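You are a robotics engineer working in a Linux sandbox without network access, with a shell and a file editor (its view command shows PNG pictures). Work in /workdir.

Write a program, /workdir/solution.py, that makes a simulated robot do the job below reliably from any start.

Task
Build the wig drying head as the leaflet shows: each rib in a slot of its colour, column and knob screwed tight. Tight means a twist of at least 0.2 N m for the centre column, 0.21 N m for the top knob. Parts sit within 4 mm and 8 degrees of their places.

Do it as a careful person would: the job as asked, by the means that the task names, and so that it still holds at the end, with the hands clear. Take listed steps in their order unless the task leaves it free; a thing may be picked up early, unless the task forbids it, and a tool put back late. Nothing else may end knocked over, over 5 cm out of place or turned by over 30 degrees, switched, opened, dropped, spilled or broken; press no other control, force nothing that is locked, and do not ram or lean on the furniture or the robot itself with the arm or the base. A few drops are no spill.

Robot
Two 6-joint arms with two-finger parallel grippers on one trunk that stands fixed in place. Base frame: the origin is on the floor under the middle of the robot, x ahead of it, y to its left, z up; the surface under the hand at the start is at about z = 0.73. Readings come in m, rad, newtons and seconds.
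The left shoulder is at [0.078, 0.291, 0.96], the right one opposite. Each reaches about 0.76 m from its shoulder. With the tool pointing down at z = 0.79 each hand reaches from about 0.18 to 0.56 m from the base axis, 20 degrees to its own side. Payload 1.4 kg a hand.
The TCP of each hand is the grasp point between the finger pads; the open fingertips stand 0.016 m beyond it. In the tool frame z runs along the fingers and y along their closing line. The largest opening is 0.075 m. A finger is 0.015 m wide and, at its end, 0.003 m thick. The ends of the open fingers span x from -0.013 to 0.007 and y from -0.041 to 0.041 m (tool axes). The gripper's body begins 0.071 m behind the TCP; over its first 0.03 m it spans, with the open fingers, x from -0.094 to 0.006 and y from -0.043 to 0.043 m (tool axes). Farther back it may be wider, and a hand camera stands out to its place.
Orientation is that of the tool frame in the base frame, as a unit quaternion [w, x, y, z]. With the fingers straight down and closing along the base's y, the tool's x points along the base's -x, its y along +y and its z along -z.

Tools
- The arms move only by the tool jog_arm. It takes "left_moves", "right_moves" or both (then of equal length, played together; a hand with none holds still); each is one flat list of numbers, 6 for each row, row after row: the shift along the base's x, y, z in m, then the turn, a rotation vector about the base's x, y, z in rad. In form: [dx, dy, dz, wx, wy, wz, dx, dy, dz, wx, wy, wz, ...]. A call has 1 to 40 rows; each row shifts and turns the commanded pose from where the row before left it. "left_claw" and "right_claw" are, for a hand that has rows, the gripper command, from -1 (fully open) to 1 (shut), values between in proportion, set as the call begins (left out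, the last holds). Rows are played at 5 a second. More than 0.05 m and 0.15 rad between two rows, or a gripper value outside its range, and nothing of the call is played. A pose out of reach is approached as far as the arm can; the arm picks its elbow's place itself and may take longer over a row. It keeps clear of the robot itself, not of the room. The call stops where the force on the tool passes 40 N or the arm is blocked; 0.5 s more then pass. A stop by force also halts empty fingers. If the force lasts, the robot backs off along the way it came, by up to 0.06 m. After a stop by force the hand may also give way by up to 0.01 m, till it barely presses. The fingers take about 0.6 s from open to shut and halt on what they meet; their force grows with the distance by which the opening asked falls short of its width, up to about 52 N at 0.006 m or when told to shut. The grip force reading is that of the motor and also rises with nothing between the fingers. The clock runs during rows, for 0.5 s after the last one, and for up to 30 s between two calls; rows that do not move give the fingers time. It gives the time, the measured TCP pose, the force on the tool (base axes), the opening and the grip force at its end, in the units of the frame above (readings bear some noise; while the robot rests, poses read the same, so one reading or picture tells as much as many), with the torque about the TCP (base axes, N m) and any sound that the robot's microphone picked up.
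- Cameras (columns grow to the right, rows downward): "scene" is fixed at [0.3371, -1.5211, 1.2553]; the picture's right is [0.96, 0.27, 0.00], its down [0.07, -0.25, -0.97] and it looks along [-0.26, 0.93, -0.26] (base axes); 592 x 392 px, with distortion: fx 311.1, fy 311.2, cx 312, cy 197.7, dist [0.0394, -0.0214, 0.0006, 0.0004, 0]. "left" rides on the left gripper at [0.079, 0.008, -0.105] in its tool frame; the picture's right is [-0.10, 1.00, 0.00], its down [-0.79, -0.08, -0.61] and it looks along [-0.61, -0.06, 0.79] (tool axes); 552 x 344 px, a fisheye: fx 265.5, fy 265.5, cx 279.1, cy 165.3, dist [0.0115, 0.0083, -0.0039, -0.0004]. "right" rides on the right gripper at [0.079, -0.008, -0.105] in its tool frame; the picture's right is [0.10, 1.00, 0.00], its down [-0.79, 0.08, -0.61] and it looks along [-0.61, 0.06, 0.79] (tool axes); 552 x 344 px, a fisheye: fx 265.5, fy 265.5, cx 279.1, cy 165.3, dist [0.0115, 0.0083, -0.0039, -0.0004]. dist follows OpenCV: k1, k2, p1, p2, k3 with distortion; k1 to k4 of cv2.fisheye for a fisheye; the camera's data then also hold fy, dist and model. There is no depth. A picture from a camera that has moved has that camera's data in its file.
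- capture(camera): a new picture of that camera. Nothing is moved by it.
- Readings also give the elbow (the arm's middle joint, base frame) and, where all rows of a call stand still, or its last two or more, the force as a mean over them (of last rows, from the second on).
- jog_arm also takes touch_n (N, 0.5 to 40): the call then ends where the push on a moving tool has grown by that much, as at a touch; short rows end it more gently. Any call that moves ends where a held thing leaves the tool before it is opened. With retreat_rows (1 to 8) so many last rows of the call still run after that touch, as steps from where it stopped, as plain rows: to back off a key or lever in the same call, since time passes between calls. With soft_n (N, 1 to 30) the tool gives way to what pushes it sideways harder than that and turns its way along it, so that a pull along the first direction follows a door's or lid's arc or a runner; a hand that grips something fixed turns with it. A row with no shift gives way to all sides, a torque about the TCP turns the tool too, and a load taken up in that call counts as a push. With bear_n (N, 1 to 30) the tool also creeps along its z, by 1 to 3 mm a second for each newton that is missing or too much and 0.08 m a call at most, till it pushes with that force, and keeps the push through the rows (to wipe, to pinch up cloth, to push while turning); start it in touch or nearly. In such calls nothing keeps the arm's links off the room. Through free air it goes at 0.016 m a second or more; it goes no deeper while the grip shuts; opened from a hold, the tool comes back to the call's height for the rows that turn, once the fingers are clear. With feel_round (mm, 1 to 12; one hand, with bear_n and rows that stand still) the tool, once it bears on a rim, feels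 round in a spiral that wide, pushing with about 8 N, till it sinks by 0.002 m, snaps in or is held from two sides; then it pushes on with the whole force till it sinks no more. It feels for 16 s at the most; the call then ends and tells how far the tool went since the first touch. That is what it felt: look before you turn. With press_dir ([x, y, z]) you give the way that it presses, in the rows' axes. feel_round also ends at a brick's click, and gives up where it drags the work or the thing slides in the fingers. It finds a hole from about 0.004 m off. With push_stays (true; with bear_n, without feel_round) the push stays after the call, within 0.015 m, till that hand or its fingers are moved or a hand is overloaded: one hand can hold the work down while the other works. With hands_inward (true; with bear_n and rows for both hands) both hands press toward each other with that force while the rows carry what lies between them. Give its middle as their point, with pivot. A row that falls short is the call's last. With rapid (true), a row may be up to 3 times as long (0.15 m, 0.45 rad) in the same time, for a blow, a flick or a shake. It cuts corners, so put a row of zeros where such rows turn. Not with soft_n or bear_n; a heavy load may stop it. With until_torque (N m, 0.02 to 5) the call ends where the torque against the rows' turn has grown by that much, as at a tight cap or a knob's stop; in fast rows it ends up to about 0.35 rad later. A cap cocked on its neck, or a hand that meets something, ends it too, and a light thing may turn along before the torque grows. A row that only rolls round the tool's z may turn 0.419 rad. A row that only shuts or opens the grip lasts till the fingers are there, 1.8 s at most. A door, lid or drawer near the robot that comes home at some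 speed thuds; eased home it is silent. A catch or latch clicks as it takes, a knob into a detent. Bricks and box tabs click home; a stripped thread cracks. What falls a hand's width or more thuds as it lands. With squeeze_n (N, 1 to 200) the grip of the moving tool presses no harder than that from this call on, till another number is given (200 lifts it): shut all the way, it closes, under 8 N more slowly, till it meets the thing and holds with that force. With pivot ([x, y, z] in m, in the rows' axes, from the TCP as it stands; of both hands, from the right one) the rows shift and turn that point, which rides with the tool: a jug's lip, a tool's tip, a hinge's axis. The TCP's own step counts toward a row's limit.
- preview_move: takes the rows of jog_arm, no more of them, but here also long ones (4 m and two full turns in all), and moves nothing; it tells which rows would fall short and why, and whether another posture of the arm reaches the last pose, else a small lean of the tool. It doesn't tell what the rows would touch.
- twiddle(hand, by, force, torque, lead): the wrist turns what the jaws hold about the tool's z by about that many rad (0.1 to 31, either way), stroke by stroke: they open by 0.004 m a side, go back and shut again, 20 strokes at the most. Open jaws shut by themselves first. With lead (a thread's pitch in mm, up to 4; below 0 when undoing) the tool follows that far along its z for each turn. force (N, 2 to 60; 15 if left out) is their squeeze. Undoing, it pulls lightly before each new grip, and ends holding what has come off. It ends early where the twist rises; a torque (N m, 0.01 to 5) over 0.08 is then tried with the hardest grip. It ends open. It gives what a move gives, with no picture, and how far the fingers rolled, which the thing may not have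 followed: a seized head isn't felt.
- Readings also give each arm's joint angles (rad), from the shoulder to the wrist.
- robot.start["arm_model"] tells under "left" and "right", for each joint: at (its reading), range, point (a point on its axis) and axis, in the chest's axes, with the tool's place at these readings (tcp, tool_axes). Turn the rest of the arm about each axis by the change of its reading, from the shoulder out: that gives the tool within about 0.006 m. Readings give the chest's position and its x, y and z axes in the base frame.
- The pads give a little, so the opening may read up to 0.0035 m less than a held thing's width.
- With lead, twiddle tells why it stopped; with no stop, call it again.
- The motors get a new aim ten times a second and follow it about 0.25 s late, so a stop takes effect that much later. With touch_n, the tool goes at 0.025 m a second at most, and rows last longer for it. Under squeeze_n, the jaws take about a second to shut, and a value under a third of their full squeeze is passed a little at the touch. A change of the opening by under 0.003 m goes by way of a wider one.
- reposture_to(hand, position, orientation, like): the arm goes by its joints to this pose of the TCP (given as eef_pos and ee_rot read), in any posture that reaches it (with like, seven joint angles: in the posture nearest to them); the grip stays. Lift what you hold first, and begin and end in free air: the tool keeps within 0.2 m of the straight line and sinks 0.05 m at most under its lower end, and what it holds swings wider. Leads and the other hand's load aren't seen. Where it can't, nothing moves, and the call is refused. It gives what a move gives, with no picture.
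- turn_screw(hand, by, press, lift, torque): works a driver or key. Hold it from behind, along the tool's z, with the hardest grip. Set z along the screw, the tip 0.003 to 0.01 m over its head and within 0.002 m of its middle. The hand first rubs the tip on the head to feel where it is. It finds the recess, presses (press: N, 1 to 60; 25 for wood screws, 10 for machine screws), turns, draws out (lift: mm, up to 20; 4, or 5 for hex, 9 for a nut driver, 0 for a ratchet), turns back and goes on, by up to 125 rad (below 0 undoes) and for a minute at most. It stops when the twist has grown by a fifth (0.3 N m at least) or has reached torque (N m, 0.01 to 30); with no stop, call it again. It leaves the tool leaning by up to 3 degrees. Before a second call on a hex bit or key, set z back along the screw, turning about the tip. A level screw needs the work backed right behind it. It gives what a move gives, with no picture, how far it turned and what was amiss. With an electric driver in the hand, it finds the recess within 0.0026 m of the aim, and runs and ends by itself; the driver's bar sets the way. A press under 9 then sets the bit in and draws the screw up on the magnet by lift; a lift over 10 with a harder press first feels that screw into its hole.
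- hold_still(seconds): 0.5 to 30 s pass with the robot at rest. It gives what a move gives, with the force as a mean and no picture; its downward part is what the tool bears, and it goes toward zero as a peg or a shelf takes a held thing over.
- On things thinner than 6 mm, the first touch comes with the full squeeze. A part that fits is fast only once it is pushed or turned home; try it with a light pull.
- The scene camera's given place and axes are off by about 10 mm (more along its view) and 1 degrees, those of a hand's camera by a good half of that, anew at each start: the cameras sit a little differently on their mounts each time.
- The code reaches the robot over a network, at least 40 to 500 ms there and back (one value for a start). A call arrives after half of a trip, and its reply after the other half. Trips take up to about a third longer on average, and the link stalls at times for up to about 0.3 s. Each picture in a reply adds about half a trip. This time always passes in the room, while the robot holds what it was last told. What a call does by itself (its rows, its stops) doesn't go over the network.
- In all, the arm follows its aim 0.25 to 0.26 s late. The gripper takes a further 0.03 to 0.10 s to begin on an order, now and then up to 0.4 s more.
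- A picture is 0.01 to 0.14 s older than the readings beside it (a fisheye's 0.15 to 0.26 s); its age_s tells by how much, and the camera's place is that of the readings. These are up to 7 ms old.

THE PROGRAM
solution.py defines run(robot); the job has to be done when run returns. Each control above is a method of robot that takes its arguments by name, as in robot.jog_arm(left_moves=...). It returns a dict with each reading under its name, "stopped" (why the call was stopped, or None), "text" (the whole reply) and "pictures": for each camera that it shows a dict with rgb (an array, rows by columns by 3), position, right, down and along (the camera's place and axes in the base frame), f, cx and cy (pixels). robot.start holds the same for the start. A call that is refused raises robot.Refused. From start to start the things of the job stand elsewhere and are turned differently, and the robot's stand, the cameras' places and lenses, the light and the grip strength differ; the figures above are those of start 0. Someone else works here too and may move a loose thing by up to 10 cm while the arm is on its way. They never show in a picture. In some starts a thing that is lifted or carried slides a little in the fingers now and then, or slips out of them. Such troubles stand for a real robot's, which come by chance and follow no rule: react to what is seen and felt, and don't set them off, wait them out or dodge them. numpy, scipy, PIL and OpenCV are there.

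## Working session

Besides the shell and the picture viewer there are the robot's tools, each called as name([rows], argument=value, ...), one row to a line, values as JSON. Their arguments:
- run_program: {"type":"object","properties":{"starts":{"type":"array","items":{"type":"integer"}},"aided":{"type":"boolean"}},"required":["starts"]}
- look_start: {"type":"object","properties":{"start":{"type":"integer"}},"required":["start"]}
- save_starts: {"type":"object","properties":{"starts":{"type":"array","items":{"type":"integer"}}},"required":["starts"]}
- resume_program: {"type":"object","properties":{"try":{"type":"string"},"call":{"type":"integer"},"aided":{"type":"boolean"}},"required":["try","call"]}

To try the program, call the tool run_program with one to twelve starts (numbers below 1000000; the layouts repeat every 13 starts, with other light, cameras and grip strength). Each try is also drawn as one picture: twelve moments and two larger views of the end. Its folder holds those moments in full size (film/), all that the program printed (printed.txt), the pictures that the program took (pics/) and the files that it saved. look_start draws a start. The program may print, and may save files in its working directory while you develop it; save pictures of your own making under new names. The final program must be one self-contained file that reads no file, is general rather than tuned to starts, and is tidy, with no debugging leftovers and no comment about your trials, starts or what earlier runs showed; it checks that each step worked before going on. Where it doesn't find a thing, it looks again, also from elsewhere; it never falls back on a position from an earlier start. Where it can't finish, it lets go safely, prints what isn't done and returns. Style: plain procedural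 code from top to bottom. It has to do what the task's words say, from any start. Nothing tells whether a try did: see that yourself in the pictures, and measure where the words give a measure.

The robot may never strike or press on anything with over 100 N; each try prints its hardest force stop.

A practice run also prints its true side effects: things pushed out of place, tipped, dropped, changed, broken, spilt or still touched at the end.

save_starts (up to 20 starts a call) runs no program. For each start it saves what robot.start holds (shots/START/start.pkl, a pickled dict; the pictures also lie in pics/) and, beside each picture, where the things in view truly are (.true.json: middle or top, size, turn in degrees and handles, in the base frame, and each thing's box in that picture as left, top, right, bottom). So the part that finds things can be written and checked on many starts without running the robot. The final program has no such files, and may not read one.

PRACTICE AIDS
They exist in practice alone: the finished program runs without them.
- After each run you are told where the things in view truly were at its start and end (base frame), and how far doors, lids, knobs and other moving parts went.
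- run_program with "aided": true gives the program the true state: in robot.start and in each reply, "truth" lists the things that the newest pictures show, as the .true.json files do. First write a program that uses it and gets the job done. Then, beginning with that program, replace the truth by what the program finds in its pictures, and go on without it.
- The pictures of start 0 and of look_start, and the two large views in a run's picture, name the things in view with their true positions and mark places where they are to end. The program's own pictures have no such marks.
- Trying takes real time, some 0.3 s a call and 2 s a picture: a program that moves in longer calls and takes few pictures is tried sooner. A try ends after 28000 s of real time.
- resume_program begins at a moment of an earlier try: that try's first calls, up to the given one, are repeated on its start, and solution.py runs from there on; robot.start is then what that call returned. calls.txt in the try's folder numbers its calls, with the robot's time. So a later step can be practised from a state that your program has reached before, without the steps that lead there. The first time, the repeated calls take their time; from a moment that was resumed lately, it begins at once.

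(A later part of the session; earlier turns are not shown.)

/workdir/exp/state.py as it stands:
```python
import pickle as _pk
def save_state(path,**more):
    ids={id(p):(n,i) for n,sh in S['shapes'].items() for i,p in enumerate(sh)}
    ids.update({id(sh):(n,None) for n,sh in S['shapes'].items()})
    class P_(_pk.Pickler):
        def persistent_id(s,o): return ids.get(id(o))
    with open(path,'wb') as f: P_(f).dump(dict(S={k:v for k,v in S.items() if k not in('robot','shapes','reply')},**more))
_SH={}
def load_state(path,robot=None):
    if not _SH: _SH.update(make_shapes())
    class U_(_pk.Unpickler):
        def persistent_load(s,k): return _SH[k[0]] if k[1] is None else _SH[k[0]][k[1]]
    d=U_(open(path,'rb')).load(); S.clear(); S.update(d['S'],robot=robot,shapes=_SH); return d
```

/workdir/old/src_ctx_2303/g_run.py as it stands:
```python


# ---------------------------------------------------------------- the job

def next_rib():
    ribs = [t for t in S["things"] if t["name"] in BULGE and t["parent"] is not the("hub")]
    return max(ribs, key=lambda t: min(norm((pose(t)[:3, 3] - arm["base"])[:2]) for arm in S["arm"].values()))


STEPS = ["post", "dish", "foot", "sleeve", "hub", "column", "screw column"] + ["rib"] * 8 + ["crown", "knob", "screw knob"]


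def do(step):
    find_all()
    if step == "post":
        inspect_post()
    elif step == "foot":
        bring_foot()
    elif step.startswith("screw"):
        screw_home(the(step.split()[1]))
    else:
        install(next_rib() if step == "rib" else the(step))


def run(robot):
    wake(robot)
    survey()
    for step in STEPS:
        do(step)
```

```bash
cd /workdir && sed -n 1,330p src/f_handle.py
```

```text
# ---------------------------------------------------------------- choosing how to hold a part

PINCH = level(z=-.009)  # from the point that the fingertips close on to the tool
ROUND = {"dish": (8, 33), "sleeve": (22, 32), "hub": (16, 35.6), "column": (78, 24.7), "crown": (1.5, 67.6),
         "knob": (3.5, 30)}  # the height down to which the fingertips reach on a part and its width there, in mm
SPINS = range(0, 360, 15)
HAND_OVER = 1.2  # the cost of changing hands, on the scale of the costs of cramped poses
# For each part: what it goes onto, the height of its seat there, the heights above the seat at which it first
# touches, at which it is free and at which it comes to rest by itself, and the height of its own mouth, in mm.
Mount = namedtuple("Mount", "base seat touch free rest mouth")
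MOUNTS = {"dish": Mount("foot", 15.9, 82.4, 96, 0, 0), "sleeve": Mount("foot", 33.9, 64.4, 78, 0, 0),
          "hub": Mount("foot", 74, 24.3, 38, 0, 0), "column": Mount("foot", 99.9, 12.1, 12.1, 5.2, 0),
          "crown": Mount("column", 97, 18, 25, 0, 7), "knob": Mount("column", 110.8, 11.2, 11.2, 8, 0),
          **dict.fromkeys(BULGE, Mount("hub", 0, 12, 12, 0, 0))}


def round_grip(floor, spin, pitch):
    height = floor - put(pointing([0, 0, 0], 0, pitch), [(-4.5, 0, 7.5), (9.5, 0, 7.5)])[:, 2].min()
    return pointing([0, 0, height * MM], spin, pitch)


def width_of(name):
    return (ROUND[name][1] if name in ROUND else 5) * MM


def grips(name):
    """Ways to hold a part: tool poses in its own axes, the width between the fingers, and a cost for each."""
    if name in ROUND:
        floor, ways = ROUND[name][0], []
        for pitch in (-45, -37, -30, -20, -10, 0, 10, 20, 30, 35, 40, 44, 48, 60, 75, 90):
            ways += [(round_grip(floor, spin, pitch), abs(pitch) / 150) for spin in SPINS]
    else:
        profile, ways = rib_profile(name), []
        for outer, inner in RIB_SPANS:
            x, z = (profile[outer] + profile[inner]) / 2 * MM
            ways += [(pointing([x, 0, z], heading, pitch) @ level(z=.004), z * 4 + abs(pitch) / 300)
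                     for heading in (0, 180) for pitch in range(-20, 101, 10)]
    return np.array([way[0] for way in ways]) @ PINCH, width_of(name), np.array([way[1] for way in ways])


def opening_for(width):
    return min(OPEN, width + .016)


def drawn_back(T, length=.045):
    return T @ level(z=-length)


def standing_cost(hand, poses, opening, aim, least=.0012):
    """A cost for each stack of poses that the hand is to pass through, the first being at the thing aimed for."""
    Q, room = joints_for(hand, poses)
    Q, room = Q.reshape(len(poses), -1, 6), room.reshape(len(poses), -1).min(1)
    cost = np.where(room > .04, .06 / np.maximum(room, .04), np.inf)
    for k in range(Q.shape[1]):
        good = np.flatnonzero(cost < np.inf)
        if len(good):
            gaps = clearance(hand, Q[good, k], opening, np.zeros((0, 3)), skip=aim, fine=k == 0)
            cost[good] += np.where((gaps > [.0005, least, 0]).all(1), (.003 / (gaps[:, 1:] + .002)).sum(1), np.inf)
    return cost


def pick_cost(hand, thing, G, width):
    T = pose(thing) @ G
    return standing_cost(hand, np.stack([T, drawn_back(T), shifted(T, UP * .022)], 1), opening_for(width), [])


def place_cost(hand, thing, seats, G, width):
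    """The cost of mounting a part, for each grip and each of its seats."""
    how = MOUNTS[thing["name"]]
    T = (pose(the(how.base)) @ shifted(np.array(seats), UP * how.rest * MM)[None] @ G[:, None]).reshape(-1, 4, 4)
    poses = np.stack([T, drawn_back(T, .035), shifted(T, UP * (how.free - how.rest + 15) * MM)], 1)
    least = .004 if thing["name"] in BULGE and len(G) > 1 else .0012
    return standing_cost(hand, poses, min(OPEN, width + .008), [thing], least).reshape(len(G), -1)


def apart(held, G, width):
    """How near the two grippers come if one holds a part by the grip held and the other takes it by each of G."""
    points = gripper_skin(round(opening_for(width) / MM), False)
    points = np.vstack([points, [(.1, 0, -.11), (.08, 0, -.085), (0, 0, -.2)]])
    tree = cKDTree(np.vstack([put(held, points), put(drawn_back(held), points)]))
    return np.minimum(*(tree.query(put(T, points), distance_upper_bound=.05)[0].min(1) for T in (G, drawn_back(G))))


def meeting(giver, thing, held, grip):
    """A pose of the giving hand at which a part can change hands with room in all joints; None if there is none."""
    taker, dice, width = OTHER[giver], S["dice"], width_of(thing["name"])
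    side = 1 if giver == "left" else -1
    low, high = np.array([.33, -.15, .98, -130, 0, -110]), np.array([.52, .15, 1.14, 30, 120, 110])

    def rated(spots):
        T = np.array([pointing(s[:3], s[3] * side, s[4]) @ level(yaw=s[5]) for s in spots])
        U = T @ inv(held) @ grip
        room = np.minimum(joints_for(giver, T)[1], joints_for(taker, U)[1]).clip(max=.5)
        return room - np.maximum(outward(T), outward(U)).clip(min=1) + 1, T, U

    spots = dice.uniform(low, high, (700, 6))
    for spread in (.12, .06):
        best = spots[np.argsort(-rated(spots)[0])[:12]]
        spots = np.clip(np.vstack([best, np.repeat(best, 15, 0) + dice.normal(0, spread, (180, 6)) * (high - low)]), low, high)
    room, T, U = rated(spots)
    for k in np.argsort(-room)[:20]:
        (QT, giving), (QU, taking) = (joints_for(hand, [V, drawn_back(V)]) for hand, V in ((giver, T[k]), (taker, U[k])))
        if min(*giving, *taking) > .12:
            gaps = [clearance(giver, QT, load=put(inv(held), thing["shape"][0]["corners"])), clearance(taker, QU, opening_for(width))]
            if (np.vstack(gaps) > [.04, .03, .015]).all():
                if clearance(taker, QU, opening_for(width), skip=[thing], rival=QT[0])[:, 2].min() > .002:
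                    return T[k]
    return None


def alike(G, grip):
    return norm(gap(G, grip) * [1, 1, 1, .03, .03, .03], axis=-1) < .014


def variety(G, cost, count=14):
    """The cheapest grips, leaving out those that are much like a cheaper one."""
    chosen = []
    for k in np.argsort(cost)[:np.sum(cost < np.inf)]:
        if not any(alike(G[other], G[k]) for other in chosen):
            chosen.append(k)
    return chosen[:count]


def keeper_of(thing):
    return next((hand for hand in HANDS if thing["parent"] is S["tool"][hand]), None)


def shunned(thing, hand, G):
    """A cost for grips that are much like those with which the hand has failed on this part."""
    return sum(.6 * alike(G, grip) for failed, grip in thing["failed"] if failed == hand)


def choose(thing, seats):
    """Plans the hands and grips that take a part to a seat: one (hand, grip) or, with a hand-over, two."""
    name, keeper = thing["name"], keeper_of(thing)
    G, width, liking = grips(name)
    if keeper:
        now = [level(yaw=spin) @ inv(thing["place"]) for spin in (SPINS if name in ROUND else [0])]
        picks = {hand: np.full(len(G) + len(now), np.inf) for hand in HANDS}
        picks[keeper][len(G)] = 0
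        G, liking = np.concatenate([G, now]), np.r_[liking, np.zeros(len(now))]
    else:
        picks = {hand: pick_cost(hand, thing, G, width) + liking / 2 + shunned(thing, hand, G) for hand in HANDS}
    places = {hand: place_cost(hand, thing, seats, G, width) + liking[:, None] for hand in HANDS}
    if name in ROUND and name != "hub":  # a round part may end turned any way
        places = {hand: np.repeat(cost.reshape(-1, len(SPINS)).min(1), len(SPINS))[:, None]
                  for hand, cost in places.items()}
    ease = 0
    if name in BULGE:  # seats that the other ribs can't be taken to in one hand are filled first
        others = [t for t in named(name) if t is not thing and not t["seated"]]
        direct = [(pick_cost(hand, t, G, width)[:, None] + places[hand]).min(0) for t in others for hand in HANDS]
        ease = HAND_OVER + 2 - np.min(direct + [np.full(len(seats), HAND_OVER + 2)], 0)
    places = {hand: cost + ease + np.reshape(shunned(thing, hand, G), (-1, 1)) for hand, cost in places.items()}
    plans = []
    for hand in HANDS:
        total = picks[hand][:, None] + places[hand]
        grip, seat = np.unravel_index(np.argmin(total), total.shape)
        plans.append((total.min(), seat, [(hand, grip)]))
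        then = places[OTHER[hand]]
        takes = np.flatnonzero(then.min(1) < np.inf)
        if picks[hand].min() + then.min() + HAND_OVER < plans[-1][0]:
            for first in variety(G, picks[hand]):
                rooms = apart(G[first], G[takes], width).clip(max=.05)
                plans += [(picks[hand][first] + then[k].min() + HAND_OVER + .04 / room - .8, np.argmin(then[k]),
                           [(hand, first), (OTHER[hand], k)]) for k, room in zip(takes, rooms) if room > .027]
    for cost, seat, steps in sorted(plans)[:30]:
        steps = [(hand, G[k]) for hand, k in steps]
        if cost < np.inf and (len(steps) == 1 or meeting(steps[0][0], thing, steps[0][1], steps[1][1]) is not None):
            return steps, seats[seat]
    raise Trouble(f"no way to take the {name} to its place")


# ---------------------------------------------------------------- taking and letting go

def in_view(thing):
    return any(thing is t for t in S["things"]) and (thing["support"] or 0) > .4


def root_of(thing):
    return thing if thing["parent"] is S["table"] else root_of(thing["parent"])


def close_in(hand, thing, grip, width):
    """Brings the open fingers round a part by sight and shuts them."""
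    tool, offered = S["tool"][hand], keeper_of(thing)
    planned = pose(thing) @ grip
    travel(hand, reachable(hand, drawn_back(planned))[0], opening_for(width), shoo=not offered)
    for length in (.02, 0):
        look(hand)
        if offered:
            check_hold(offered)
        if not in_view(thing) or norm(gap(planned, pose(thing) @ grip)[:3]) > .015:
            back_off(hand, .045 - length)
            if not offered and not in_view(thing):
                lose(root_of(thing))
            raise Trouble(f"the {thing['name']} is not where it was")
        home_in(hand, drawn_back(pose(thing) @ grip, length), .35, near=.002 + length / 4)
    set_fingers(hand, 0)
    if abs(S["arm"][hand]["opening"] + .001 - width) > .0035:
        set_fingers(hand, opening_for(width))
        back_off(hand, .045)
        raise Trouble(f"the fingers did not close on the {thing['name']}")
    place = inv(pose(tool)) @ pose(thing)
    place[1, 3] = inv(grip)[1, 3]
    attach(thing, tool, place, 1.2, 1.2, play=(5, 7))
    S["held"][hand] = thing
    S["arm"][hand]["width"] = width


def relax(hand):
    """Takes the push off the hand, so that it stays where it is when it lets go."""
    arm = S["arm"][hand]
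    rows = rows_between(hand, [arm["aim"], arm["q"]], 1)
    arm.update(aim=arm["q"], goal=arm["q"], lead=np.zeros(6))
    play(hand, rows)


def let_go(hand, extra=.012):
    S["held"][hand] = None
    set_fingers(hand, min(OPEN, S["arm"][hand]["opening"] + extra))
    back_off(hand)


def holds(hand):
    return abs(S["arm"][hand]["opening"] + .001 - S["arm"][hand]["width"]) < .0035


def check_hold(hand):
    if not holds(hand):
        raise Trouble(f"the {S['held'][hand]['name']} has slipped from the fingers")


def pick(hand, thing, grip):
    make_room(hand, reachable(hand, [pose(thing) @ grip, drawn_back(pose(thing) @ grip)]))
    close_in(hand, thing, grip, width_of(thing["name"]))
    relax(hand)
    glide(hand, [shifted(pose(S["tool"][hand]), UP * .024)], .25)
    check_hold(hand)


def hand_over(giver, thing, grip):
    taker = OTHER[giver]
    place = meeting(giver, thing, inv(thing["place"]), grip)
    if place is None:
        raise Trouble("no place to change hands")
    readings = reachable(giver, place)
    make_room(giver, readings)
    travel(giver, readings[0])
    check_hold(giver)
    close_in(taker, thing, grip, width_of(thing["name"]))
    relax(taker)
    let_go(giver, .016)
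    check_hold(taker)


# ---------------------------------------------------------------- mounting
# Ways into a seat, in its axes. A row holds the height above the first touch and the offset in x and y (mm), the tilt
# toward x and y and the yaw (degrees), and the push along x, along y and downward (N). The part comes down tilted
# and set off, so that its low side dips in; that side is drawn against its stop, and then the part is set upright.

ROUND_WAY = [(-1, 2, 0, 7.5, 0, 16, 0, 0, 0), (-1, 2, 0, 7.5, 0, 16, 0, 0, 2),
             (-2, -2.5, 0, 7.5, 0, 6, -2.5, 0, 2.3), (-6, -1, 0, 0, 0, 0, -.7, 0, 3)]
HUB_WAY = [(14, 2.5, 0, 7, 0, 0, 0, 0, 0), (14, 2.5, 0, 7, 0, 0, 0, 0, 1.5),  # over the stud, then over the post
           (11, -2, 0, 7, 0, 0, -1.6, 0, 1.5), (6, 0, 2.5, 2, 6, 0, 0, 0, 0), (-1, .5, 2.5, 2, 6, 0, 0, 0, 1.5),
           (-2, -1, -2, 2, 6, 2.5, -.6, -1.7, 2), (-4, 0, -1, 1, 3, -2.5, 0, -1, 2.5), (-7, 0, 0, 0, 0, 1, 0, 0, 2.5)]
RIB_WAY = [(0, -3, -3.5, 5, 6, 0, 0, 0, 0), (0, -3, -3.5, 5, 6, 0, 0, 0, 2.5), (-1, -3, 2, 5, 6, 0, 0, 1.7, 2.5),
           (-3, 2, 1, 5, 3, 2, 1.2, 1, 2.7), (-5, 1, 0, 2, 1, -2, .6, .3, 3), (-7, 0, 0, 0, 0, 0, 0, 0, 3)]


def watch(observer, thing, base, readings):
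    """Brings the free hand's camera to where it best tells how the held part stands to its base."""
    worker = OTHER[observer]
    nodes = [t for t in S["things"] if rides_on(t, the("foot"))] + [thing]

    def unsure(q):
        with imagining({worker: readings[0], observer: q}):
            S["P"] = expected.copy()
            P = foresee(observer, nodes)
            mouth = pose(thing)[:3, 3]
            twist = twist_of(thing) - twist_of(base)
            A = np.vstack([twist[:3] + cross(twist[3:].T, mouth).T, twist[3:] * .02])
            spread = np.diag(A @ P @ A.T) @ [1, 1, .3, 1, 1, thing["name"] not in ROUND or thing["name"] == "hub"]
        return np.sqrt(spread) + .03 * MM * np.abs(q - S["arm"][observer]["q"]).max()

    with imagining({worker: readings[0]}):
        for node in (thing, *S["tool"].values()):
            doubt(node, 2, .8, add=True)
        expected, focus = foresee(worker, nodes), pose(thing)[:3, 3] + UP * .015
    travel_to_any(observer, sorted(viewpoints(observer, focus, .19, .3, readings), key=unsure), OPEN, shoo=False)


def over_seat(thing, seat, height, x=0, y=0, tilt_x=0, tilt_y=0, yaw=0):
    """The tool pose that holds a part so many mm above and beside its seat, tilted toward x and y by degrees."""
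    how = MOUNTS[thing["name"]]
    T = turned(level(yaw=yaw), np.radians([-tilt_y, tilt_x, 0]), UP * how.mouth * MM)
    return pose(the(how.base)) @ seat @ shifted(T, np.array([x, y, height]) * MM) @ inv(thing["place"])


def standing(thing, seat):
    """Where a part's mouth is, in mm from its seat, and by how many degrees the part leans there."""
    how = MOUNTS[thing["name"]]
    T = inv(pose(the(how.base)) @ seat) @ pose(thing)
    return put(T, UP * how.mouth * MM) / MM - UP * how.mouth, np.degrees(np.arccos(min(1, T[2, 2])))


def sight(hand, thing):
    """Looks with both cameras at the held part and at the head."""
    check_hold(hand)
    foot = the("foot")
    views = [look(OTHER[hand]), look(hand)]
    if max(backing(view["edges"], foot) or 0 for view in views) < .4:
        lose(foot)
        raise Trouble("the foot is not where it was")
    if max(backing(view["edges"], thing) or 0 for view in views) < .4:
        raise Trouble(f"the {thing['name']} is not seen in the fingers")


def ways_in(hand, thing, seat):
    """The mirrored or turned forms of a part's way into its seat that the hand has room for, the easiest first."""
    name = thing["name"]
    how, opening = MOUNTS[name], S["arm"][hand]["opening"]
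    if name in BULGE:
        way, forms = RIB_WAY, [np.diag([1, y]) for y in (1, -1)]
    elif name == "hub":
        way, forms = HUB_WAY, [np.diag([x, y]) for x in (1, -1) for y in (1, -1)]
    else:
        way, forms = ROUND_WAY, [level(yaw=yaw)[:2, :2] for yaw in range(0, 360, 90)]
    way = np.vstack([np.r_[how.free - how.touch + 7, way[0][1:]], way]) + how.touch * np.eye(9)[0]
```

```bash
cd /workdir && sed -n 331,610p src/f_handle.py; cat src/g_run.py; cat src/e_search.py
```

```text
    ways = np.array([way @ block_diag(1, form, form, 1, form, 1) for form in forms])
    poses = np.array([[over_seat(thing, seat, *row[:6]) for row in way[::-1]] for way in ways])
    cost = standing_cost(hand, poses, opening, [thing], least=.0005)
    if name in BULGE:  # a rib's top leans away from its neighbours if it can
        edges = thing["shape"][0]["edges"]
        top = put(poses[:, -2] @ thing["place"], edges[edges[:, 2] > .05, :3])
        cost += .01 / (gaps_to_things(top, np.zeros(top.shape[1]), [t for t in S["things"] if t["seated"]]) + .002)
    if cost.min() == np.inf:
        raise Trouble(f"no room to start the {name}")
    return ways[np.argsort(cost)][:np.sum(cost < np.inf)]


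def follow(hand, thing, seat, way, speed):
    axes = (pose(the(MOUNTS[thing["name"]].base)) @ seat)[:3, :3]
    Q = reachable(hand, [over_seat(thing, seat, *row[:6]) for row in way])
    drive(hand, Q, speed, push=(way[:, 6:] * [1, 1, -1]) @ axes.T, halts=True)


def sits(thing, seat):
    off, lean = standing(thing, seat)
    return norm(off[:2]) < 3.5 and abs(off[2] - MOUNTS[thing["name"]].rest) < 3 and lean < 5


def push_home(hand, thing, seat):
    """Slides a part that has started down its seat, and rocks it if it sticks. Tells whether it has arrived."""
    how, stuck = MOUNTS[thing["name"]], 0
    height = standing(thing, seat)[0][2]
    while stuck < 3 and height < how.touch - 1 - stuck:
        goal = max(how.rest - 2, height - (10 if stuck or height > how.touch - 6 else 100))
        if stuck:
            way = [(goal, 0, 0, x * stuck, y * stuck, 2 * x * y * stuck, 0, 0, 4 + stuck)
                   for x, y in ((1, 1), (-1, 1), (-1, -1), (1, -1), (0, 0))]
            follow(hand, thing, seat, np.array(way), .15)
        else:
            glide(hand, [over_seat(thing, seat, goal)], .25, push=-3 * UP)
        check_hold(hand)
        if standing(thing, seat)[0][2] < how.rest + 3:
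            look(OTHER[hand])
            if sits(thing, seat):
                return True
        height, before = standing(thing, seat)[0][2], height
        stuck += height > before - 3
    return False


def caught(hand):
    """Tells by a light pull whether the held part has caught its thread."""
    low = pose(S["tool"][hand])
    glide(hand, [shifted(low, UP * .01)], .2)
    return pose(S["tool"][hand])[2, 3] - low[2, 3] < .0045


def lift_out(hand, thing, seat):
    relax(hand)
    rise = MOUNTS[thing["name"]].free + 6 - standing(thing, seat)[0][2]
    glide(hand, [shifted(pose(S["tool"][hand]), UP * np.clip(rise, 1, 110) * MM)], .3)


def thread_in(hand, thing, seat):
    """Brings the held part into its seat; after a miss it comes from another side, and then aims a little off."""
    ways = ways_in(hand, thing, seat)
    for attempt in range(6):
        way = ways[attempt % len(ways)].copy()
        way[:, [1, 2, 5]] += S["dice"].normal(0, [1, 1, 1.5]) * (attempt > 1)
        home_in(hand, over_seat(thing, seat, *way[0, :6]), near=.003)
        sight(hand, thing)
        try:
            follow(hand, thing, seat, way, .12)
            arrived = push_home(hand, thing, seat)
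            if caught(hand) if MOUNTS[thing["name"]].rest else arrived:
                return
        except Trouble as trouble:
            print(trouble)
            check_hold(hand)
        lift_out(hand, thing, seat)
    raise Trouble(f"the {thing['name']} does not go in")


def check_seat(eye, thing, seat):
    """Makes sure by sight that a part which has been let go sits in its seat."""
    points = put(pose(thing), thing["shape"][0]["edges"][::4, :3]) + UP * MM
    places = [look(eye)["eye"][:3, 3]]
    while len(places) < 3 and not (in_view(thing) and sits(thing, seat)):
        doubt(thing, 1.5, 2, add=True)
        places.append(look_at(eye, points, .22, .32, TABLE + .12, places)["eye"][:3, 3])
    if not in_view(thing):
        write_off(thing)
    if not in_view(thing) or not sits(thing, seat):
        raise Trouble(f"the {thing['name']} does not sit in its place")
    attach(thing, thing["parent"], shifted(seat, UP * MOUNTS[thing["name"]].rest * MM), .4, 1, play=(.3, 1))
    thing["seated"] = True


def mount(hand, thing, seat):
    name = thing["name"]
    how = MOUNTS[name]
    seats = [seat @ level(yaw=spin) for spin in SPINS] if name in ROUND and name != "hub" else [seat]
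    cost = place_cost(hand, thing, seats, inv(thing["place"])[None], width_of(name))[0]
    if cost.min() == np.inf:
        raise Trouble(f"the {name} cannot be mounted as it is held")
    seat = seats[np.argmin(cost)]
    readings = reachable(hand, [over_seat(thing, seat, h) for h in (how.touch + 6, how.free + 15, how.rest)]
                         + [drawn_back(over_seat(thing, seat, how.rest), .035)])
    make_room(hand, readings)
    travel(hand, readings[1])
    check_hold(hand)
    watch(OTHER[hand], thing, the(how.base), readings)
    sight(hand, thing)
    thread_in(hand, thing, seat)
    relax(hand)
    attach(thing, the(how.base), shifted(seat, UP * how.rest * MM), 1, 1.5, play=(2, 3))
    let_go(hand)
    check_seat(OTHER[hand], thing, seat)


def free_seats(name):
    if name not in BULGE:
        return [level(z=MOUNTS[name].seat * MM, yaw=yaw) for yaw in ((0, 180) if name == "hub" else (0,))]
    seats = [level(yaw=45 * k) @ level(SLOT_RADIUS) for k, colour in enumerate(SLOT_COLOURS) if colour == name]
    return [T for T in seats if not any(t["seated"] and norm((t["place"] - T)[:2, 3]) < .015 for t in named(name))]


def install(thing):
    """Takes a part from where it is, be that in a hand, to its seat."""
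    plan, seat = choose(thing, free_seats(thing["name"]))
    step = plan[0]
    try:
        if not keeper_of(thing):
            pick(step[0], thing, step[1])
        step = plan[-1]
        if len(plan) > 1:
            hand_over(plan[0][0], thing, step[1])
        mount(step[0], thing, seat)
    except Trouble:
        thing["failed"].append(step)
        raise


# ---------------------------------------------------------------- screwing

THREAD_PITCH = 1.25  # mm
STROKE_STEP = 8  # degrees
IDLE = .06  # N m that the wrist reads while it turns a loose part
TIGHT = .3  # N m beyond the idle reading: half as much again as is asked for


def turning_poses(thing, spins, pitch):
    T = pose(thing)
    floor = {"column": 70, "knob": 4}[thing["name"]]
    return np.array([level(*T[:3, 3]) @ round_grip(floor, spin, pitch) @ PINCH for spin in spins])


def longest_stroke(thing, opening):
    """The hand, headings and pitch that turn a part clockwise the farthest in one go."""
    spins, strokes = np.arange(360, -360, -STROKE_STEP), []
    for hand in HANDS:
        for pitch in (0, 7, 14, 21, 30):
            T = turning_poses(thing, spins, pitch)
            Q = joints_for(hand, T)[0]
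            good = np.flatnonzero(standing_cost(hand, np.stack([T, shifted(T, UP * .005)], 1), opening, []) < np.inf)
            breaks = (np.diff(good) > 1) | (np.abs(np.diff(Q[good], axis=0)).max(1, initial=0) > .3)
            run = max(np.split(good, np.flatnonzero(breaks) + 1), key=len)[:28]
            strokes.append((len(run) - pitch / 3, hand, spins[run], pitch))
    _, hand, spins, pitch = max(strokes, key=lambda stroke: stroke[0])
    if len(spins) < 8:
        raise Trouble(f"no room to turn the {thing['name']}")
    return hand, spins, pitch


def screw_home(thing):
    """Turns a part down its stud, stroke by stroke. The squeeze limits the twist: beyond it the fingers slip."""
    name = thing["name"]
    width = width_of(name)
    opening = width + .022
    hand, spins, pitch = longest_stroke(thing, opening)
    arm, seat = S["arm"][hand], free_seats(name)[0]
    whole = reachable(hand, turning_poses(thing, spins, pitch))
    middle = np.clip(np.argmin(np.abs(whole[:, 5])), 3, len(spins) - 4)

    def stroke(first, last, limit, **options):
        """Turns the part through a stretch of the headings, with a twist up to limit; gives the twist at the end."""
        Q = reachable(hand, turning_poses(thing, spins, pitch))
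        now = np.argmin(norm(Q - arm["q"], axis=1))
        drive(hand, Q[np.linspace(now, first, abs(now - first) + 1).round().astype(int)], 2)
        learn(hand, .5)
        try:
            drive(hand, Q[first:last], (last - first) / 16 + .3, 0, wait=6, squeeze_n=2 * limit / width, **options)
            twist = S["reply"][hand + "_torque"][2] - IDLE
        except Trouble:
            twist = None
        gripped = abs(arm["opening"] - width) < .004
        set_fingers(hand, opening, squeeze_n=200)
        if not gripped:
            raise Trouble(f"the fingers have missed the {name}")
        return twist

    make_room(hand, whole)
    first = turning_poses(thing, spins[:1], pitch)[0]
    travel(hand, reachable(hand, drawn_back(first, .035))[0], opening)
    look(hand)
    home_in(hand, first, near=.003)
    look(hand)
    try:
        limits, firm = [.33, .39, .46, .54, .63], False
        for _ in range(int(2 * MOUNTS[name].rest / THREAD_PITCH * 360 / np.ptp(spins)) + 8):
            if firm:
                twist = stroke(middle - 3, middle + 4, limits[0]) or 0
                if twist > TIGHT:
                    return print(f"the {name} is tight: {twist:.2f} N m")
                firm = twist > .08
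                limits = limits[firm:] or limits
            else:
                twist = stroke(0, len(spins), .27, until_torque=.12)
                firm = twist is None or twist > .12
                down = min(THREAD_PITCH * np.ptp(spins) / 360 * (not firm), standing(thing, seat)[0][2])
                thing["place"] = shifted(thing["place"], -UP * down * MM)
        raise Trouble(f"the {name} does not get tight")
    finally:
        back_off(hand)
        doubt(the("foot"), [1.5, 1.5, 0], [0, 0, 3], add=True)
        doubt(thing, [0, 0, 2], 0, add=True)
        look(hand)


# ---------------------------------------------------------------- bringing the foot within reach of both hands

WORKPLACE = np.array([.315, .035])
FOOT_WEIGHT = 13  # newtons


def workplace(foot):
    """The spot near WORKPLACE that the foot and its dish are best carried to, past all else on the table."""
    others = [t for t in S["things"] if not rides_on(t, foot)]
    rim = skin(S["shapes"]["dish"][0]["corners"], .015) + UP * .012

    def cost(spot):
        centres = np.linspace(pose(foot)[:3, 3], np.r_[spot, TABLE], 12)[2:, None] + rim
        return norm(spot - WORKPLACE) + 5 * max(0, .012 - gaps_to_things(centres, np.zeros(len(rim)), others).min())

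    return min((WORKPLACE + [x, y] for x in (0, .02, .04) for y in (0, .02, -.02, .04, -.04, -.06)), key=cost)


def bring_foot():
    """Carries the foot, just clear of the table, to where both hands reach over the finished head."""
    foot = the("foot")
    here, spot = pose(foot), workplace(foot)
    if norm(here[:2, 3] - spot) < .015:
        return
    bearing = np.degrees(np.arctan2(*(spot - S["arm"]["left"]["base"][:2])[::-1]))
    goal = level(*spot, TABLE, yaw_of(here) + (bearing - yaw_of(here)) % 45 - 22.5)
    headings, pitches = (v.ravel() for v in np.meshgrid(range(0, 360, 90), range(0, 51, 5)))
    G = np.array([pointing([0, 0, .075], heading, pitch) @ PINCH for heading, pitch in zip(headings, pitches)])
    costs = {}
    for hand in HANDS:
        costs[hand] = standing_cost(hand, np.stack([here @ G, drawn_back(here @ G)], 1), .03, []) + pitches / 60
        costs[hand] += standing_cost(hand, np.stack([goal @ G, drawn_back(goal @ G)], 1), .03, [foot])
    hand = min(HANDS, key=lambda h: costs[h].min())
    if costs[hand].min() == np.inf:
        raise Trouble("no way to carry the foot")
    best = np.argmin(costs[hand])
    make_room(hand, reachable(hand, [here @ G[best], goal @ G[best]]))
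    close_in(hand, foot, G[best], .009 if headings[best] % 180 else .014)
    try:
        relax(hand)
        there = goal @ inv(foot["place"])
        glide(hand, [shifted(pose(S["tool"][hand]), UP * .012)], .2, push=UP * FOOT_WEIGHT)
        glide(hand, [shifted(there, UP * .012)], .3, push=UP * FOOT_WEIGHT)
        glide(hand, [there], .2)
        relax(hand)
    finally:
        T = pose(foot)
        attach(foot, S["table"], level(T[0, 3], T[1, 3], 0, yaw_of(T)), [4, 4, 0], [0, 0, 2])
        let_go(hand, .016)
    if (backing(look(hand)["edges"], foot) or 0) < .4:
        lose(foot)
    if norm(pose(the("foot"))[:2, 3] - spot) > .025:
        raise Trouble("the foot has not arrived")


# ---------------------------------------------------------------- the job

STEPS = ["dish", "foot", "sleeve", "hub", "column", "screw column"] + ["rib"] * 8 + ["crown", "knob", "screw knob"]


def next_rib():
    """The rib that is in a hand, or else the one that stands farthest from the shoulders."""
    ribs = [t for t in S["things"] if t["name"] in BULGE and not t["seated"]]
    if not ribs:
        raise Trouble("a rib is not to be found")
    return max(ribs, key=lambda t: bool(keeper_of(t)) + min(norm((pose(t)[:3, 3] - arm["base"])[:2])
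                                                            for arm in S["arm"].values()))


def do(step):
    find_all()
    if not the("foot")["read"] and not any(hub["seated"] for hub in named("hub")):
        inspect_post()
    if step == "foot":
        bring_foot()
    elif step.startswith("screw"):
        screw_home(the(step.split()[1]))
    else:
        install(next_rib() if step == "rib" else the(step))


def take_stock():
    """After a trouble: notes what has left the fingers, and clears the view if something is to be looked for."""
    for hand, thing in S["held"].items():
        if thing is not None and keeper_of(thing) != hand:
            let_go(hand, .016)
        elif thing is not None and holds(hand):
            doubt(thing, 3, 5, add=True)
        elif thing is not None:
            S["held"][hand] = None
            write_off(thing)
    for hand, thing in S["held"].items():
        if thing is not None and S["missing"]:
            rest(hand)


def persist(step):
    for _ in range(7):
        try:
            return do(step)
        except Trouble as trouble:
            print(trouble)
        with suppress(Trouble):
            take_stock()
    raise Trouble(f"giving up at the step '{step}'")


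def run(robot):
    wake(robot)
    survey()
    for step in STEPS:
        persist(step)
    for hand in HANDS:
        rest(hand)


# ---------------------------------------------------------------- looking around

@contextmanager
def imagining(readings):
    """Lets the models of the arms stand at other readings for a while."""
    real, P = {hand: S["arm"][hand]["q"] for hand in readings}, S["P"].copy()
    for hand, q in readings.items():
        S["arm"][hand]["q"] = q
    yield
    for hand, q in real.items():
        S["arm"][hand]["q"] = q
    S["P"] = P


def look_at(hand, points, nearest=.27, farthest=.38, lowest=.93, avoid=()):
    """Looks from a place that shows as many of the points as can be, away from the places in avoid."""
    def worth(q):
        with imagining({hand: q}):
            view = blind_view(hand)
            share = shows(view, points, obstacles_to_sight()).mean()
        fresh = min([norm(view["eye"][:3, 3] - eye) for eye in avoid] + [.15]) / .15
        return share + fresh - .1 * np.abs(q - S["arm"][hand]["q"]).max()

    Q = viewpoints(hand, points.mean(0), nearest, farthest, lowest=lowest)
    travel_to_any(hand, sorted(Q, key=worth, reverse=True), OPEN if S["held"][hand] is None else None)
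    return look(hand)


def find_all(tries=12):
    """Looks, from ever new places, until every loose thing has been seen from two of them."""
    tried = []
    for attempt in range(tries):
        unsure = [t for t in S["things"] if t["parent"] is S["table"]
                  and (len(t["proof"]) < 2 or (t["name"] == "holder" and not t["read"]))]
        if unsure and (attempt % 3 < 2 or not S["missing"]):
            thing = unsure[attempt // 3 % len(unsure)]
            points = put(pose(thing), thing["shape"][0]["edges"][::6, :3] * 1.1) + UP * .002
        elif S["missing"]:
            thing = S["missing"][attempt % len(S["missing"])]
            centre, radius = thing["area"] = ANYWHERE if attempt > 4 else thing["area"]
            centre = np.clip(centre + S["dice"].uniform(-1, 1, 2) * max(radius - .15, 0), [.2, -.4], [.75, .5])
            points = np.c_[centre + S["dice"].uniform(-.11, .11, (80, 2)), np.full(80, TABLE + .02)]
        else:
            return
        hand = "left" if points[:, 1].mean() + S["dice"].uniform(-.1, .1) > 0 else "right"
        if S["held"][hand] is not None:
            hand = OTHER[hand]
        try:
            view = look_at(hand, points, .27, .42, avoid=tried + thing["proof"][:1])
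            tried.append(view["eye"][:3, 3])
        except Trouble as trouble:
            print(trouble)


def survey():
    """Scans the table from above with both hands, then makes sure of what has been seen."""
    S["missing"] = [new_thing(name, S["table"], np.eye(4)) for name in LOOSE]
    for hand in HANDS:
        side = 1 if hand == "left" else -1
        if pose(S["tool"][hand])[1, 3] * side < .1:
            rest(hand)
    for hand, *place in (("left", (.26, .19, 1.02), -15, 0), ("left", (.27, .44, 1.02), -55, -5),
                         ("right", (.37, -.15, 1.02), 20, 10), ("right", (.46, -.3, 1), 5, 15)):
        travel(hand, reachable(hand, pointing(*place))[0], OPEN)
        look(hand)
    find_all(20)


def the(name):
    if not named(name):
        raise Trouble(f"the {name} is not to be found")
    return named(name)[0]


def write_off(thing):
    """Notes that a part has fallen somewhere near where it was last."""
    T = pose(thing)
    attach(thing, S["table"], level(T[0, 3], T[1, 3], 0, yaw_of(T)), 0, 0)
    lose(thing)
    thing.update(area=(T[:2, 3], .25), failed=[])


def inspect_post():
    foot, views = the("foot"), []
    points = put(pose(foot), [(x, y, z) for x in (-.012, .012) for y in (-.012, .012) for z in (.04, .07, .1)])
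    for hand in HANDS:
        hand = hand if S["held"][hand] is None else OTHER[hand]
        views.append(look_at(hand, points, .19, .25, TABLE + .1, [view["eye"][:3, 3] for view in views]))
        views[-1]["solids"] = obstacles_to_sight(without(S["things"], foot))
        if (backing(views[-1]["edges"], foot) or 0) < .4:
            lose(foot)
            raise Trouble("the foot is not where it was")
    read_post(views)
```

```bash
cd /workdir && cat src/c_find.py; cat exp/tail.py | head -120; cat exp/cfg.py; cat ed.py
```

```text
# ---------------------------------------------------------------- finding the parts

LOOSE = ("foot", "dish", "hub", "holder", "holder", "column", "crown", "sleeve", "knob")
ANYWHERE = ((.45, .05), .5)  # the middle and radius of the area within the hands' reach


def named(name):
    return [thing for thing in S["things"] if thing["name"] == name]


def new_thing(name, parent, place, shift=0, turn=0):
    return new_node(parent, place, shift, turn, name=name, shape=S["shapes"][name], support=None, proof=[],
                    play=(1, 3), area=ANYWHERE, known=False, read=False, seated=False, failed=[])


def without(things, thing):
    return [t for t in things if t is not thing]


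def spot(view, name, height, centre, radius):
    """Places at a height where the view shows something of a part's colour and size, best first."""
    piece = S["shapes"][name][0]
    like = cv2.GaussianBlur(likeness(view, piece["colour"]), (0, 0), 1)
    corners = piece["corners"][ConvexHull(piece["corners"]).vertices]
    steps = np.arange(-radius, radius, max(.003, corners[:, 0].max() / 7))
    places = np.stack(np.meshgrid(steps, steps, 0), -1).reshape(-1, 3)
    places = places[norm(places, axis=1) < radius] + [centre[0], centre[1], height]
    uv = project(view, places + UP * corners[:, 2].mean())
    near = norm(places - view["eye"][:3, 3], axis=1) < .6
    places = places[near & in_picture(view, uv) & (sample(cv2.dilate(like, np.ones((9, 9))), uv) > .6)]
    pixels = np.stack(np.meshgrid(*[np.arange(0, n, 4.) for n in view["size"]]), -1)
    free = shows(view, view["eye"][:3, 3] + .19 * rays(view, pixels.reshape(-1, 2)), obstacles_to_sight([]))
    free = cv2.erode(free.reshape(pixels.shape[:2]).astype(np.float32), np.ones((2, 2)))
    if name == "holder":
        free *= 1 - cv2.dilate(np.max([likeness(view, colour) for colour in BULGE], 0), np.ones((5, 5)))[::4, ::4]
    ways = np.array([(np.cos(a), np.sin(a)) for a in np.arange(16) * np.pi / 8])

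    def mean(image, at):
        weight = sample(free, at / 4)
        return (sample(image, at) * weight).sum(1) / (weight.sum(1) + 1)

    found = []
    for yaw in (range(0, 180, 12) if piece["half"] else [0]) if len(places) else ():
        uv = project(view, places[:, None] + put(level(yaw=yaw), corners))
        rim = np.take_along_axis(uv, np.argmax(uv @ ways.T, 1)[..., None], 1)
        rim = np.concatenate([rim, (rim + np.roll(rim, 1, 1)) / 2], 1)
        middle = uv.mean(1, keepdims=True)
        inner = np.concatenate([middle + (rim - middle) * share for share in (.45, .85)], 1)
        outer = rim + (rim - middle) * .1 + unit(rim - middle) * 4
        score = mean(like, inner) - 1.6 * mean(like, outer) - .6 * (1 - mean(likeness(view, "table"), outer))
        found += zip(score * np.minimum(1, sample(free, outer / 4).mean(1) / .6), places, [yaw] * len(places))
    best = []
    for score, place, yaw in sorted(found, key=lambda f: -f[0]):
        if score < .1 or len(best) == 3:
            break
        if all(norm(place - T[:3, 3]) > .05 for T in best):
            best.append(level(*place, yaw))
    return best


def overlaps(thing):
    middle = put(pose(thing), thing["shape"][0]["corners"].mean(0))
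    return any(distance(t["shape"][0], put(inv(pose(t)), middle * [1, 1, 0] + UP * (TABLE + .002))) < .012
               for t in S["things"] if t["parent"] is S["table"] and t is not thing)


def turn_by_marks(view, hub, thing):
    """Turns the hub's model, or that of the thing that carries it, so that the marks lie on their colours."""
    spots = np.array([(r, y, 12) for r in (43, 50, 57) for y in (-6, 6)]) * MM

    def score(yaw):
        return sum(sample(likeness(view, colour), project(view, put(pose(hub) @ level(yaw=yaw + 45 * k), spots))).sum()
                   for k, colour in enumerate(SLOT_COLOURS))

    thing["place"] = thing["place"] @ level(yaw=max(range(-90, 90, 2), key=score))


def claim(view, thing):
    """Puts a missing thing's model at the spotted place that the view bears out best, if any."""
    last, trials = thing["place"], []
    family = [thing] + [t for t in S["things"] if t["seated"] and rides_on(t, thing)]
    top = max((t for t in family if t is thing or t["name"] in ("dish", "hub")), key=lambda t: pose(t)[2, 3])
    S["things"].append(thing)
    for T in spot(view, top["name"], TABLE + pose(top)[2, 3] - pose(thing)[2, 3], *thing["area"]):
        yaw = yaw_of(last)
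        if thing["name"] == "holder":
            yaw = yaw_of(T) + 180 * round((yaw - yaw_of(T)) / 180)
        attach(thing, S["table"], level(T[0, 3], T[1, 3], 0, yaw), [60, 60, 0], [0, 0, 10])
        if top["name"] == "hub":
            turn_by_marks(view, top, thing)
        if not overlaps(thing) and in_sight(view, thing) > .6:
            result = fit(view, family, widest=15)
            trials += [(backing(result["edges"], thing) - leak(view, edge), thing["place"], result)
                       for edge in result["edges"] if edge["node"] is top]
    worth, place, result = max(trials, key=lambda trial: trial[0], default=(0, None, None))
    if worth > .45:
        thing.update(place=place, proof=[view["eye"][:3, 3]])
        accept(result)
        S["missing"] = without(S["missing"], thing)
    else:
        thing["place"] = last
        S["things"].pop()


def read_holder(view, holder):
    """Adds the ribs that stand in a holder, if the view tells their colours and the way they face."""
    readings = []
    for yaw in (0, 180):
        solids, ribs = obstacles_to_sight(), []
        slots = [level(0, y * MM, 6 * MM, yaw) @ level(-4 * MM) for y in (-67.5, -22.5, 22.5, 67.5)]
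        for slot in sorted(slots, key=lambda T: norm((pose(holder) @ T - view["eye"])[:3, 3])):
            probe, scores = dict(parent=holder, place=slot, at=holder["at"]), []
            for colour in BULGE:
                edge = outline(view, probe, S["shapes"][colour], solids + [(pose(probe), S["shapes"][colour][0])])
                scores.append((match_roughly(view, edge, 1.5)["score"] * min(1, edge["weight"].sum() / 40), colour))
            (second, _), (best, colour) = sorted(scores)[1:]
            ribs.append((best - max(second, 0), colour, slot))
            solids.append((pose(probe), S["shapes"][colour][0]))
        readings.append((sum(rib[0] for rib in ribs), ribs))
    (worse, _), (better, ribs) = sorted(readings, key=lambda r: r[0])
    if better > worse + .3 and min(rib[0] for rib in ribs) > .15:
        S["things"] += [new_thing(colour, holder, slot, .4, 1) for _, colour, slot in ribs]
        holder["read"] = True


def discover(view):
    """Adds the missing things that the view shows."""
    known, before = len(S["things"]), S["P"].copy()
    for thing in S["missing"]:
        claim(view, thing)
    for _ in range(2 * (len(S["things"]) > known)):  # once more all together, counting the view only once
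        S["P"] = before.copy()
        for thing in S["things"][known:]:
            doubt(thing, [60, 60, 0], [0, 0, 10])
        accept(fit(view, S["things"], widest=6))
    for holder in named("holder"):
        if not holder["read"] and (holder["support"] or 0) > .45:
            read_holder(view, holder)


def lose(thing):
    """Takes a thing off the table's model, to be looked for: near its place, if that was known for sure."""
    if not any(t is thing for t in S["things"]):
        return
    sure = thing["known"]
    S["things"] = [t for t in S["things"] if t is not thing and (sure or not rides_on(t, thing))]
    S["missing"].append(thing)
    thing.update(area=(pose(thing)[:2, 3], .14) if sure else ANYWHERE, proof=[], support=None,
                 read=sure and thing["read"] and thing["name"] == "holder")


def look(hand):
    """Takes a picture, corrects the filter by it and keeps count of the things on the table."""
    view = view_of(hand, S["robot"].capture(camera=hand)["pictures"][hand])
    if S["tool"][hand].get("support") is None:
        find_fingers(view)
    loose = [t for t in S["things"] if t["parent"] is S["table"]]
    for thing in loose:
        doubt(thing, [.15, .15, 0], [0, 0, .1], add=True)
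    view["edges"] = believe(view)
    eye = view["eye"][:3, 3]
    for thing in loose:
        worth = backing(view["edges"], thing)
        if worth is None or norm(pose(thing)[:3, 3] - eye) > .55 or in_sight(view, thing) < .6:
            continue
        new = len(thing["proof"]) < 2
        worth -= new * sum(leak(view, edge) for edge in view["edges"] if edge["node"] is thing)
        if worth < (.45 if new else .25):
            lose(thing)
        elif worth > .5 and new and norm(eye - thing["proof"][0]) > .06:
            thing["proof"].append(eye)
            thing["known"] = True
    discover(view)
    return view


def read_post(views):
    """Finds how the foot's flat post is turned, from views that the filter has already taken in."""
    foot, post = named("foot")[0], S["shapes"]["post"]

    def score(yaw):
        probe, total = dict(parent=foot, place=level(yaw=yaw), at=foot["at"]), 0
        for view in views:
            edge = outline(view, probe, post, view["solids"])
            match(view, edge, 2.5)
            miss = ((project(view, put(pose(probe), edge["P"])) - edge["hit"]) * edge["normal"]).sum(1)
            worth = edge["weight"] * edge["good"]
            total += max(np.sum(worth * np.exp(-((miss - shift * edge["normal"] @ edge["normal"][0]) / .5) ** 2))
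                         for shift in np.arange(-1, 1.1, .25)) / edge["weight"].sum() ** .5 if len(miss) else 0
        return total

    foot["place"] = foot["place"] @ level(yaw=max(range(0, 180, 3), key=score))
    doubt(foot, [1, 1, 0], [0, 0, 2.5])
    foot.update(shape=[foot["shape"][0], post[0], foot["shape"][2]], read=True)
import os, time, traceback
exec(open('/workdir/exp/state.py').read())
_src=open('/workdir/dev.py').read()
exec(_src[_src.index("NAMES="):_src.index("def truth_of")]+_src[_src.index("def draw("):_src.index("def tile(")])
np.set_printoptions(precision=1, suppress=True, linewidth=200)
D=dict(n=0,truth=[],clock=0,step=0,pic=None,t0=time.process_time(),w0=time.time())
_log=open('log.txt','w')
import builtins
def log(*a): builtins.print('%4d %4.0f'%(D['n'],D['clock']),*a,file=_log,flush=True)
_print=builtins.print
def say(*a): log(*a); _print(D['n'],*a)
class Wrap:
    def __init__(s,r): s.r=r; s.start=r.start; s.Refused=r.Refused
    def __getattr__(s,name):
        def f(**k):
            D['n']+=1; r=getattr(s.r,name)(**k); D['clock']=r.get('clock',D['clock'])
            if name=='capture': D['pic']=r['pictures'][k['camera']]; D['truth']=r.get('truth',[])
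            elif name=='preview_move':
                if 'fall short' in r['text']: log('PREVIEW',r['text'][:600]); save_state('pv_%03d.pkl'%D['n'],k=k)
            else:
                h=k.get('hand') or ('left' if 'left_moves' in k else 'right')
                log('   ',name,h[0],len(k.get(h+'_moves',[]))//6,np.array(r[h+'_eef_pos'])*1e3,'F',np.array(r[h+'_ft_force']),'op %.1f'%(r[h+'_opening']*1e3),'Tz %.2f g %.0f'%(r[h+'_torque'][2],r[h+'_finger_force']) if 'squeeze_n' in k else '',r['stopped'] or '',
                    ' | '.join(l for l in r['text'].split('\n') if l and not l.startswith(('left_','right_','clock','chest','truth')))[:400])
            return r
        return f
def true_of(t):
    c=[u for u in D['truth'] if NAMES.get(u['name'])==t['name']]
    if not c: return None
    P=t['shape'][0]['corners'] if t['name']!='foot' and t['name']!='column' else np.vstack([p['corners'] for p in t['shape']])
    m=put(pose(t),(P.min(0)+P.max(0))/2); u=min(c,key=lambda u:norm(m-u['centre']))
    return (m-u['centre'])*1e3,u
_look=look
def look(hand):
    path='look_%03d.pkl'%(D['n']+1); save_state(path,hand=hand)
    before={id(t):pose(t) for t in S['things']}
    v=_look(hand); _pk.dump((D['pic'],D['truth']),open(path.replace('look','pic'),'wb'))
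    cv2.imwrite('o_%03d.jpg'%D['n'],draw(D['pic']['rgb'],v,v['edges'] if len(S['things'])==len(before) and all(id(t) in before for t in S['things']) else None,2,'%d %s'%(D['n'],hand)))
    out=[]
    for e in v['edges']:
        t=e['node']; s='%s %d'%(t['name'][:4],e['support']*100)
        if t['name'] in BULGE and t['parent'].get('name')=='holder': s='%s%d'%(t['name'][:2],e['support']*10)
        elif 'shape' in t and true_of(t) and norm(true_of(t)[0])<300: s+=' e'+str(true_of(t)[0].round()).replace('.','')
        out.append(s)
    log('look',hand[0],'; '.join(out),*(['| missing']+[t['name'] for t in S['missing']] if S['missing'] else []))
    return v
def traced(name,ck=False):
    f=globals()[name]
    def g(*a,**k):
        log('>',name,*[x['name'] if isinstance(x,dict) else x for x in a if isinstance(x,(str,dict,int))])
        if ck: save_state('ck_%03d.pkl'%D['n'],fn=name,args=a,step=D['step'],n=D['n'])
        return f(*a,**k)
    globals()[name]=g
for _n in ('install','mount','screw_home','hand_over','bring_foot','inspect_post','take_stock'):
    if _n in globals(): traced(_n,True)
for _n in ('pick','thread_in','push_home','lift_out','watch','rest','look_at','lose','write_off','check_seat','caught'):
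    if _n in globals(): traced(_n)
_st=standing
def standing(*a):
    r=_st(*a); m='standing %s lean %.1f'%r
    if D.get('last')!=m: log(m)
    D['last']=m; return r
_fo=follow
def follow(hand,thing,seat,way,speed):
    if CFG.get('SPLIT') and len(way)>3 and way[0,3]>2:
        k={5:4,7:4,9:4}[len(way)]
        for part in (way[:1],way[1:k-1],way[k-1:k],way[k:]):
            _fo(hand,thing,seat,part,speed); log('   want',part[-1,[1,2,0]],'is %s lean %.1f'%_st(thing,seat))
    else: _fo(hand,thing,seat,way,speed)
def print(*a):
    say(*a)
    if a and isinstance(a[0],Trouble): log(''.join(traceback.format_tb(a[0].__traceback__)[-3:]))
_tk=take_stock
def take_stock():
    _tk()
    for t in list(S['missing']):
        if t['name'] in BULGE and CFG.get('SKIP_RIBS'):
            S['missing']=without(S['missing'],t); c=t['area'][0]; D['skip']=1
            for h in HANDS:
                with suppress(Trouble): look_at(h,np.c_[c+S['dice'].uniform(-.11,.11,(80,2)),np.full(80,TABLE+.02)])
            say('DROPPED',t['name'],[u for u in D['truth'] if NAMES.get(u['name'])==t['name'] and u['tilt']>8])
CFG={}; exec(open('/workdir/exp/cfg.py').read(),globals(),CFG)
def run(robot):
    R=Wrap(robot); first=0
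    if CFG.get('SPLIT')==.5: CFG['SPLIT']=int(robot.start['left_eef_pos'][0]*1e4)%2
    try:
        if CFG.get('LOAD'):
            d=load_state(CFG['LOAD'],R); D['n']=d['n']; first=D['step']=d['step']
            if 'resume' in CFG: CFG['resume'](d)
        else:
            wake(R); survey()
        for k in range(first,CFG.get('UNTIL',len(STEPS))):
            D['step']=k
            if STEPS[k]=='rib' and not [t for t in S['things']+S['missing'] if t['name'] in BULGE and not t['seated']]: continue
            persist(STEPS[k])
            log('done',k,STEPS[k],'clock %.0f cpu %.0f real %.0f'%(D['clock'],time.process_time()-D['t0'],time.time()-D['w0']))
            if time.time()-D['w0']>CFG.get('REAL',1e9): raise RuntimeError('dev time is up')
        for h in HANDS: rest(h)
        say('ALL DONE clock %.0f'%D['clock'])
    except Exception:
        log(traceback.format_exc()); say(traceback.format_exc()[-200:])
    save_state('end.pkl',n=D['n'],step=D['step'],fn='end')
SPLIT=.5
SKIP_RIBS=1
REAL=4200
def sub(path,a,b,n=1):
    path=path if '/' in path else [f for f in __import__('glob').glob('/workdir/src/%s_*.py'%path)][0]
    s=open(path).read(); assert s.count(a)>=1,(path,a); assert n==0 or s.count(a)==1,('many',path,a); open(path,'w').write(s.replace(a,b))
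def redo(path,name,new):
    """replace a whole top-level def"""
    import re,glob
    path=glob.glob('/workdir/src/%s_*.py'%path)[0]; s=open(path).read()
    m=re.search(r'^def %s\(.*?(?=\n\n\n|\Z)'%name,s,re.S|re.M); assert m,name
    tail=s[m.end():]
    open(path,'w').write(s[:m.start()]+new.strip('\n')+(tail if tail else '\n') if new.strip() else s[:m.start()]+tail.lstrip('\n'))
```

```bash
cd /workdir && ls; ls runs 2>/dev/null | head; cat lg.sh lg2.sh lg3.sh; grep -rh "PREVIEW" --include=log.txt . 2>/dev/null | cut -c1-420 | awk 'NR%15==1' | head -12
```

```text
build.py
cr.py
crop.py
dev.py
e1.py
ed.py
exp
fake.py
g1.py
g2.py
g3.py
g4.py
geo.py
ins.py
k1.py
k2.py
lg.sh
lg2.sh
lg3.sh
lib2.py
mont.py
old
ov.py
pics
r1.py
r2.py
r3.py
r4.py
r5.py
runs
shots
smoke.py
solution.py
src
start0
t1.py
t2.py
t5.py
t8.py
u1.py
u2.py
u3.py
u4.py
u5.py
u6.py
u7.py
u8.py
u9.py
v
vis2.py
w1.py
w2.py
w3.py
w4.py
w5.py
w6.py
w7.py
002_start0
003_start0
004_start0
005_start0
006_start0
007_start0
008_start0
009_start1
009_start2
009_start3
#!/bin/bash
# lg.sh run from to [width]
d=$(ls -d /workdir/runs/$(printf %03d ${1%%_*})_*$([[ $1 == *_* ]] && echo start${1##*_}) | head -1)
grep -v "^  File\|^    [a-z~^]\|^$" $d/log.txt | awk -v a=$2 -v b=$3 '$1>=a && $1<=b' | sed -E 's/ \| (left|right) joints allow[^|]*//g; s/(left|right) joints allow[^|]*//; s/; (pu|ye|pi)[0-9]+\b//g; s/ +/ /g; s/jog_arm //' | cut -c1-${4:-170}
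#!/bin/bash
# very compact log: lg2.sh run from to [width]
./lg.sh $1 $2 $3 400 | sed -E 's/; (hold|knob|crow|dish|slee|colu|foot) [0-9]+( e\[[^]]*\])?//g; s/fing [0-9]+; //; s/\.[0-9]* /  /g; s/\.[0-9]*\]/]/g; s/ +/ /g; s/\[ /[/g' | grep -v "> \(pick\|close_in\|watch\|install\|let_go\)" | cut -c1-${4:-100}
#!/bin/bash
./lg.sh $1 $2 $3 600 | grep -v "File\|standing\| want" | sed -E 's/; (hold|knob|crow|slee|colu|hub|purp|pink|yell|dish|foot) [0-9]+( e\[[^]]*\])?//g; s/fing [0-9]+; //; s/\.[0-9]* /  /g; s/\.[0-9]*\]/]/g; s/ +/ /g; s/\[ /[/g; s/hand out of reach, approached as far as the arm can//' | cut -c1-${4:-150}
  61    0 PREVIEW left hand would fall short: row 1, 2 (row 1: the arm would meet the other arm; short by 0.005 m and 0.017 rad; another posture of the arm reaches the last pose)
```

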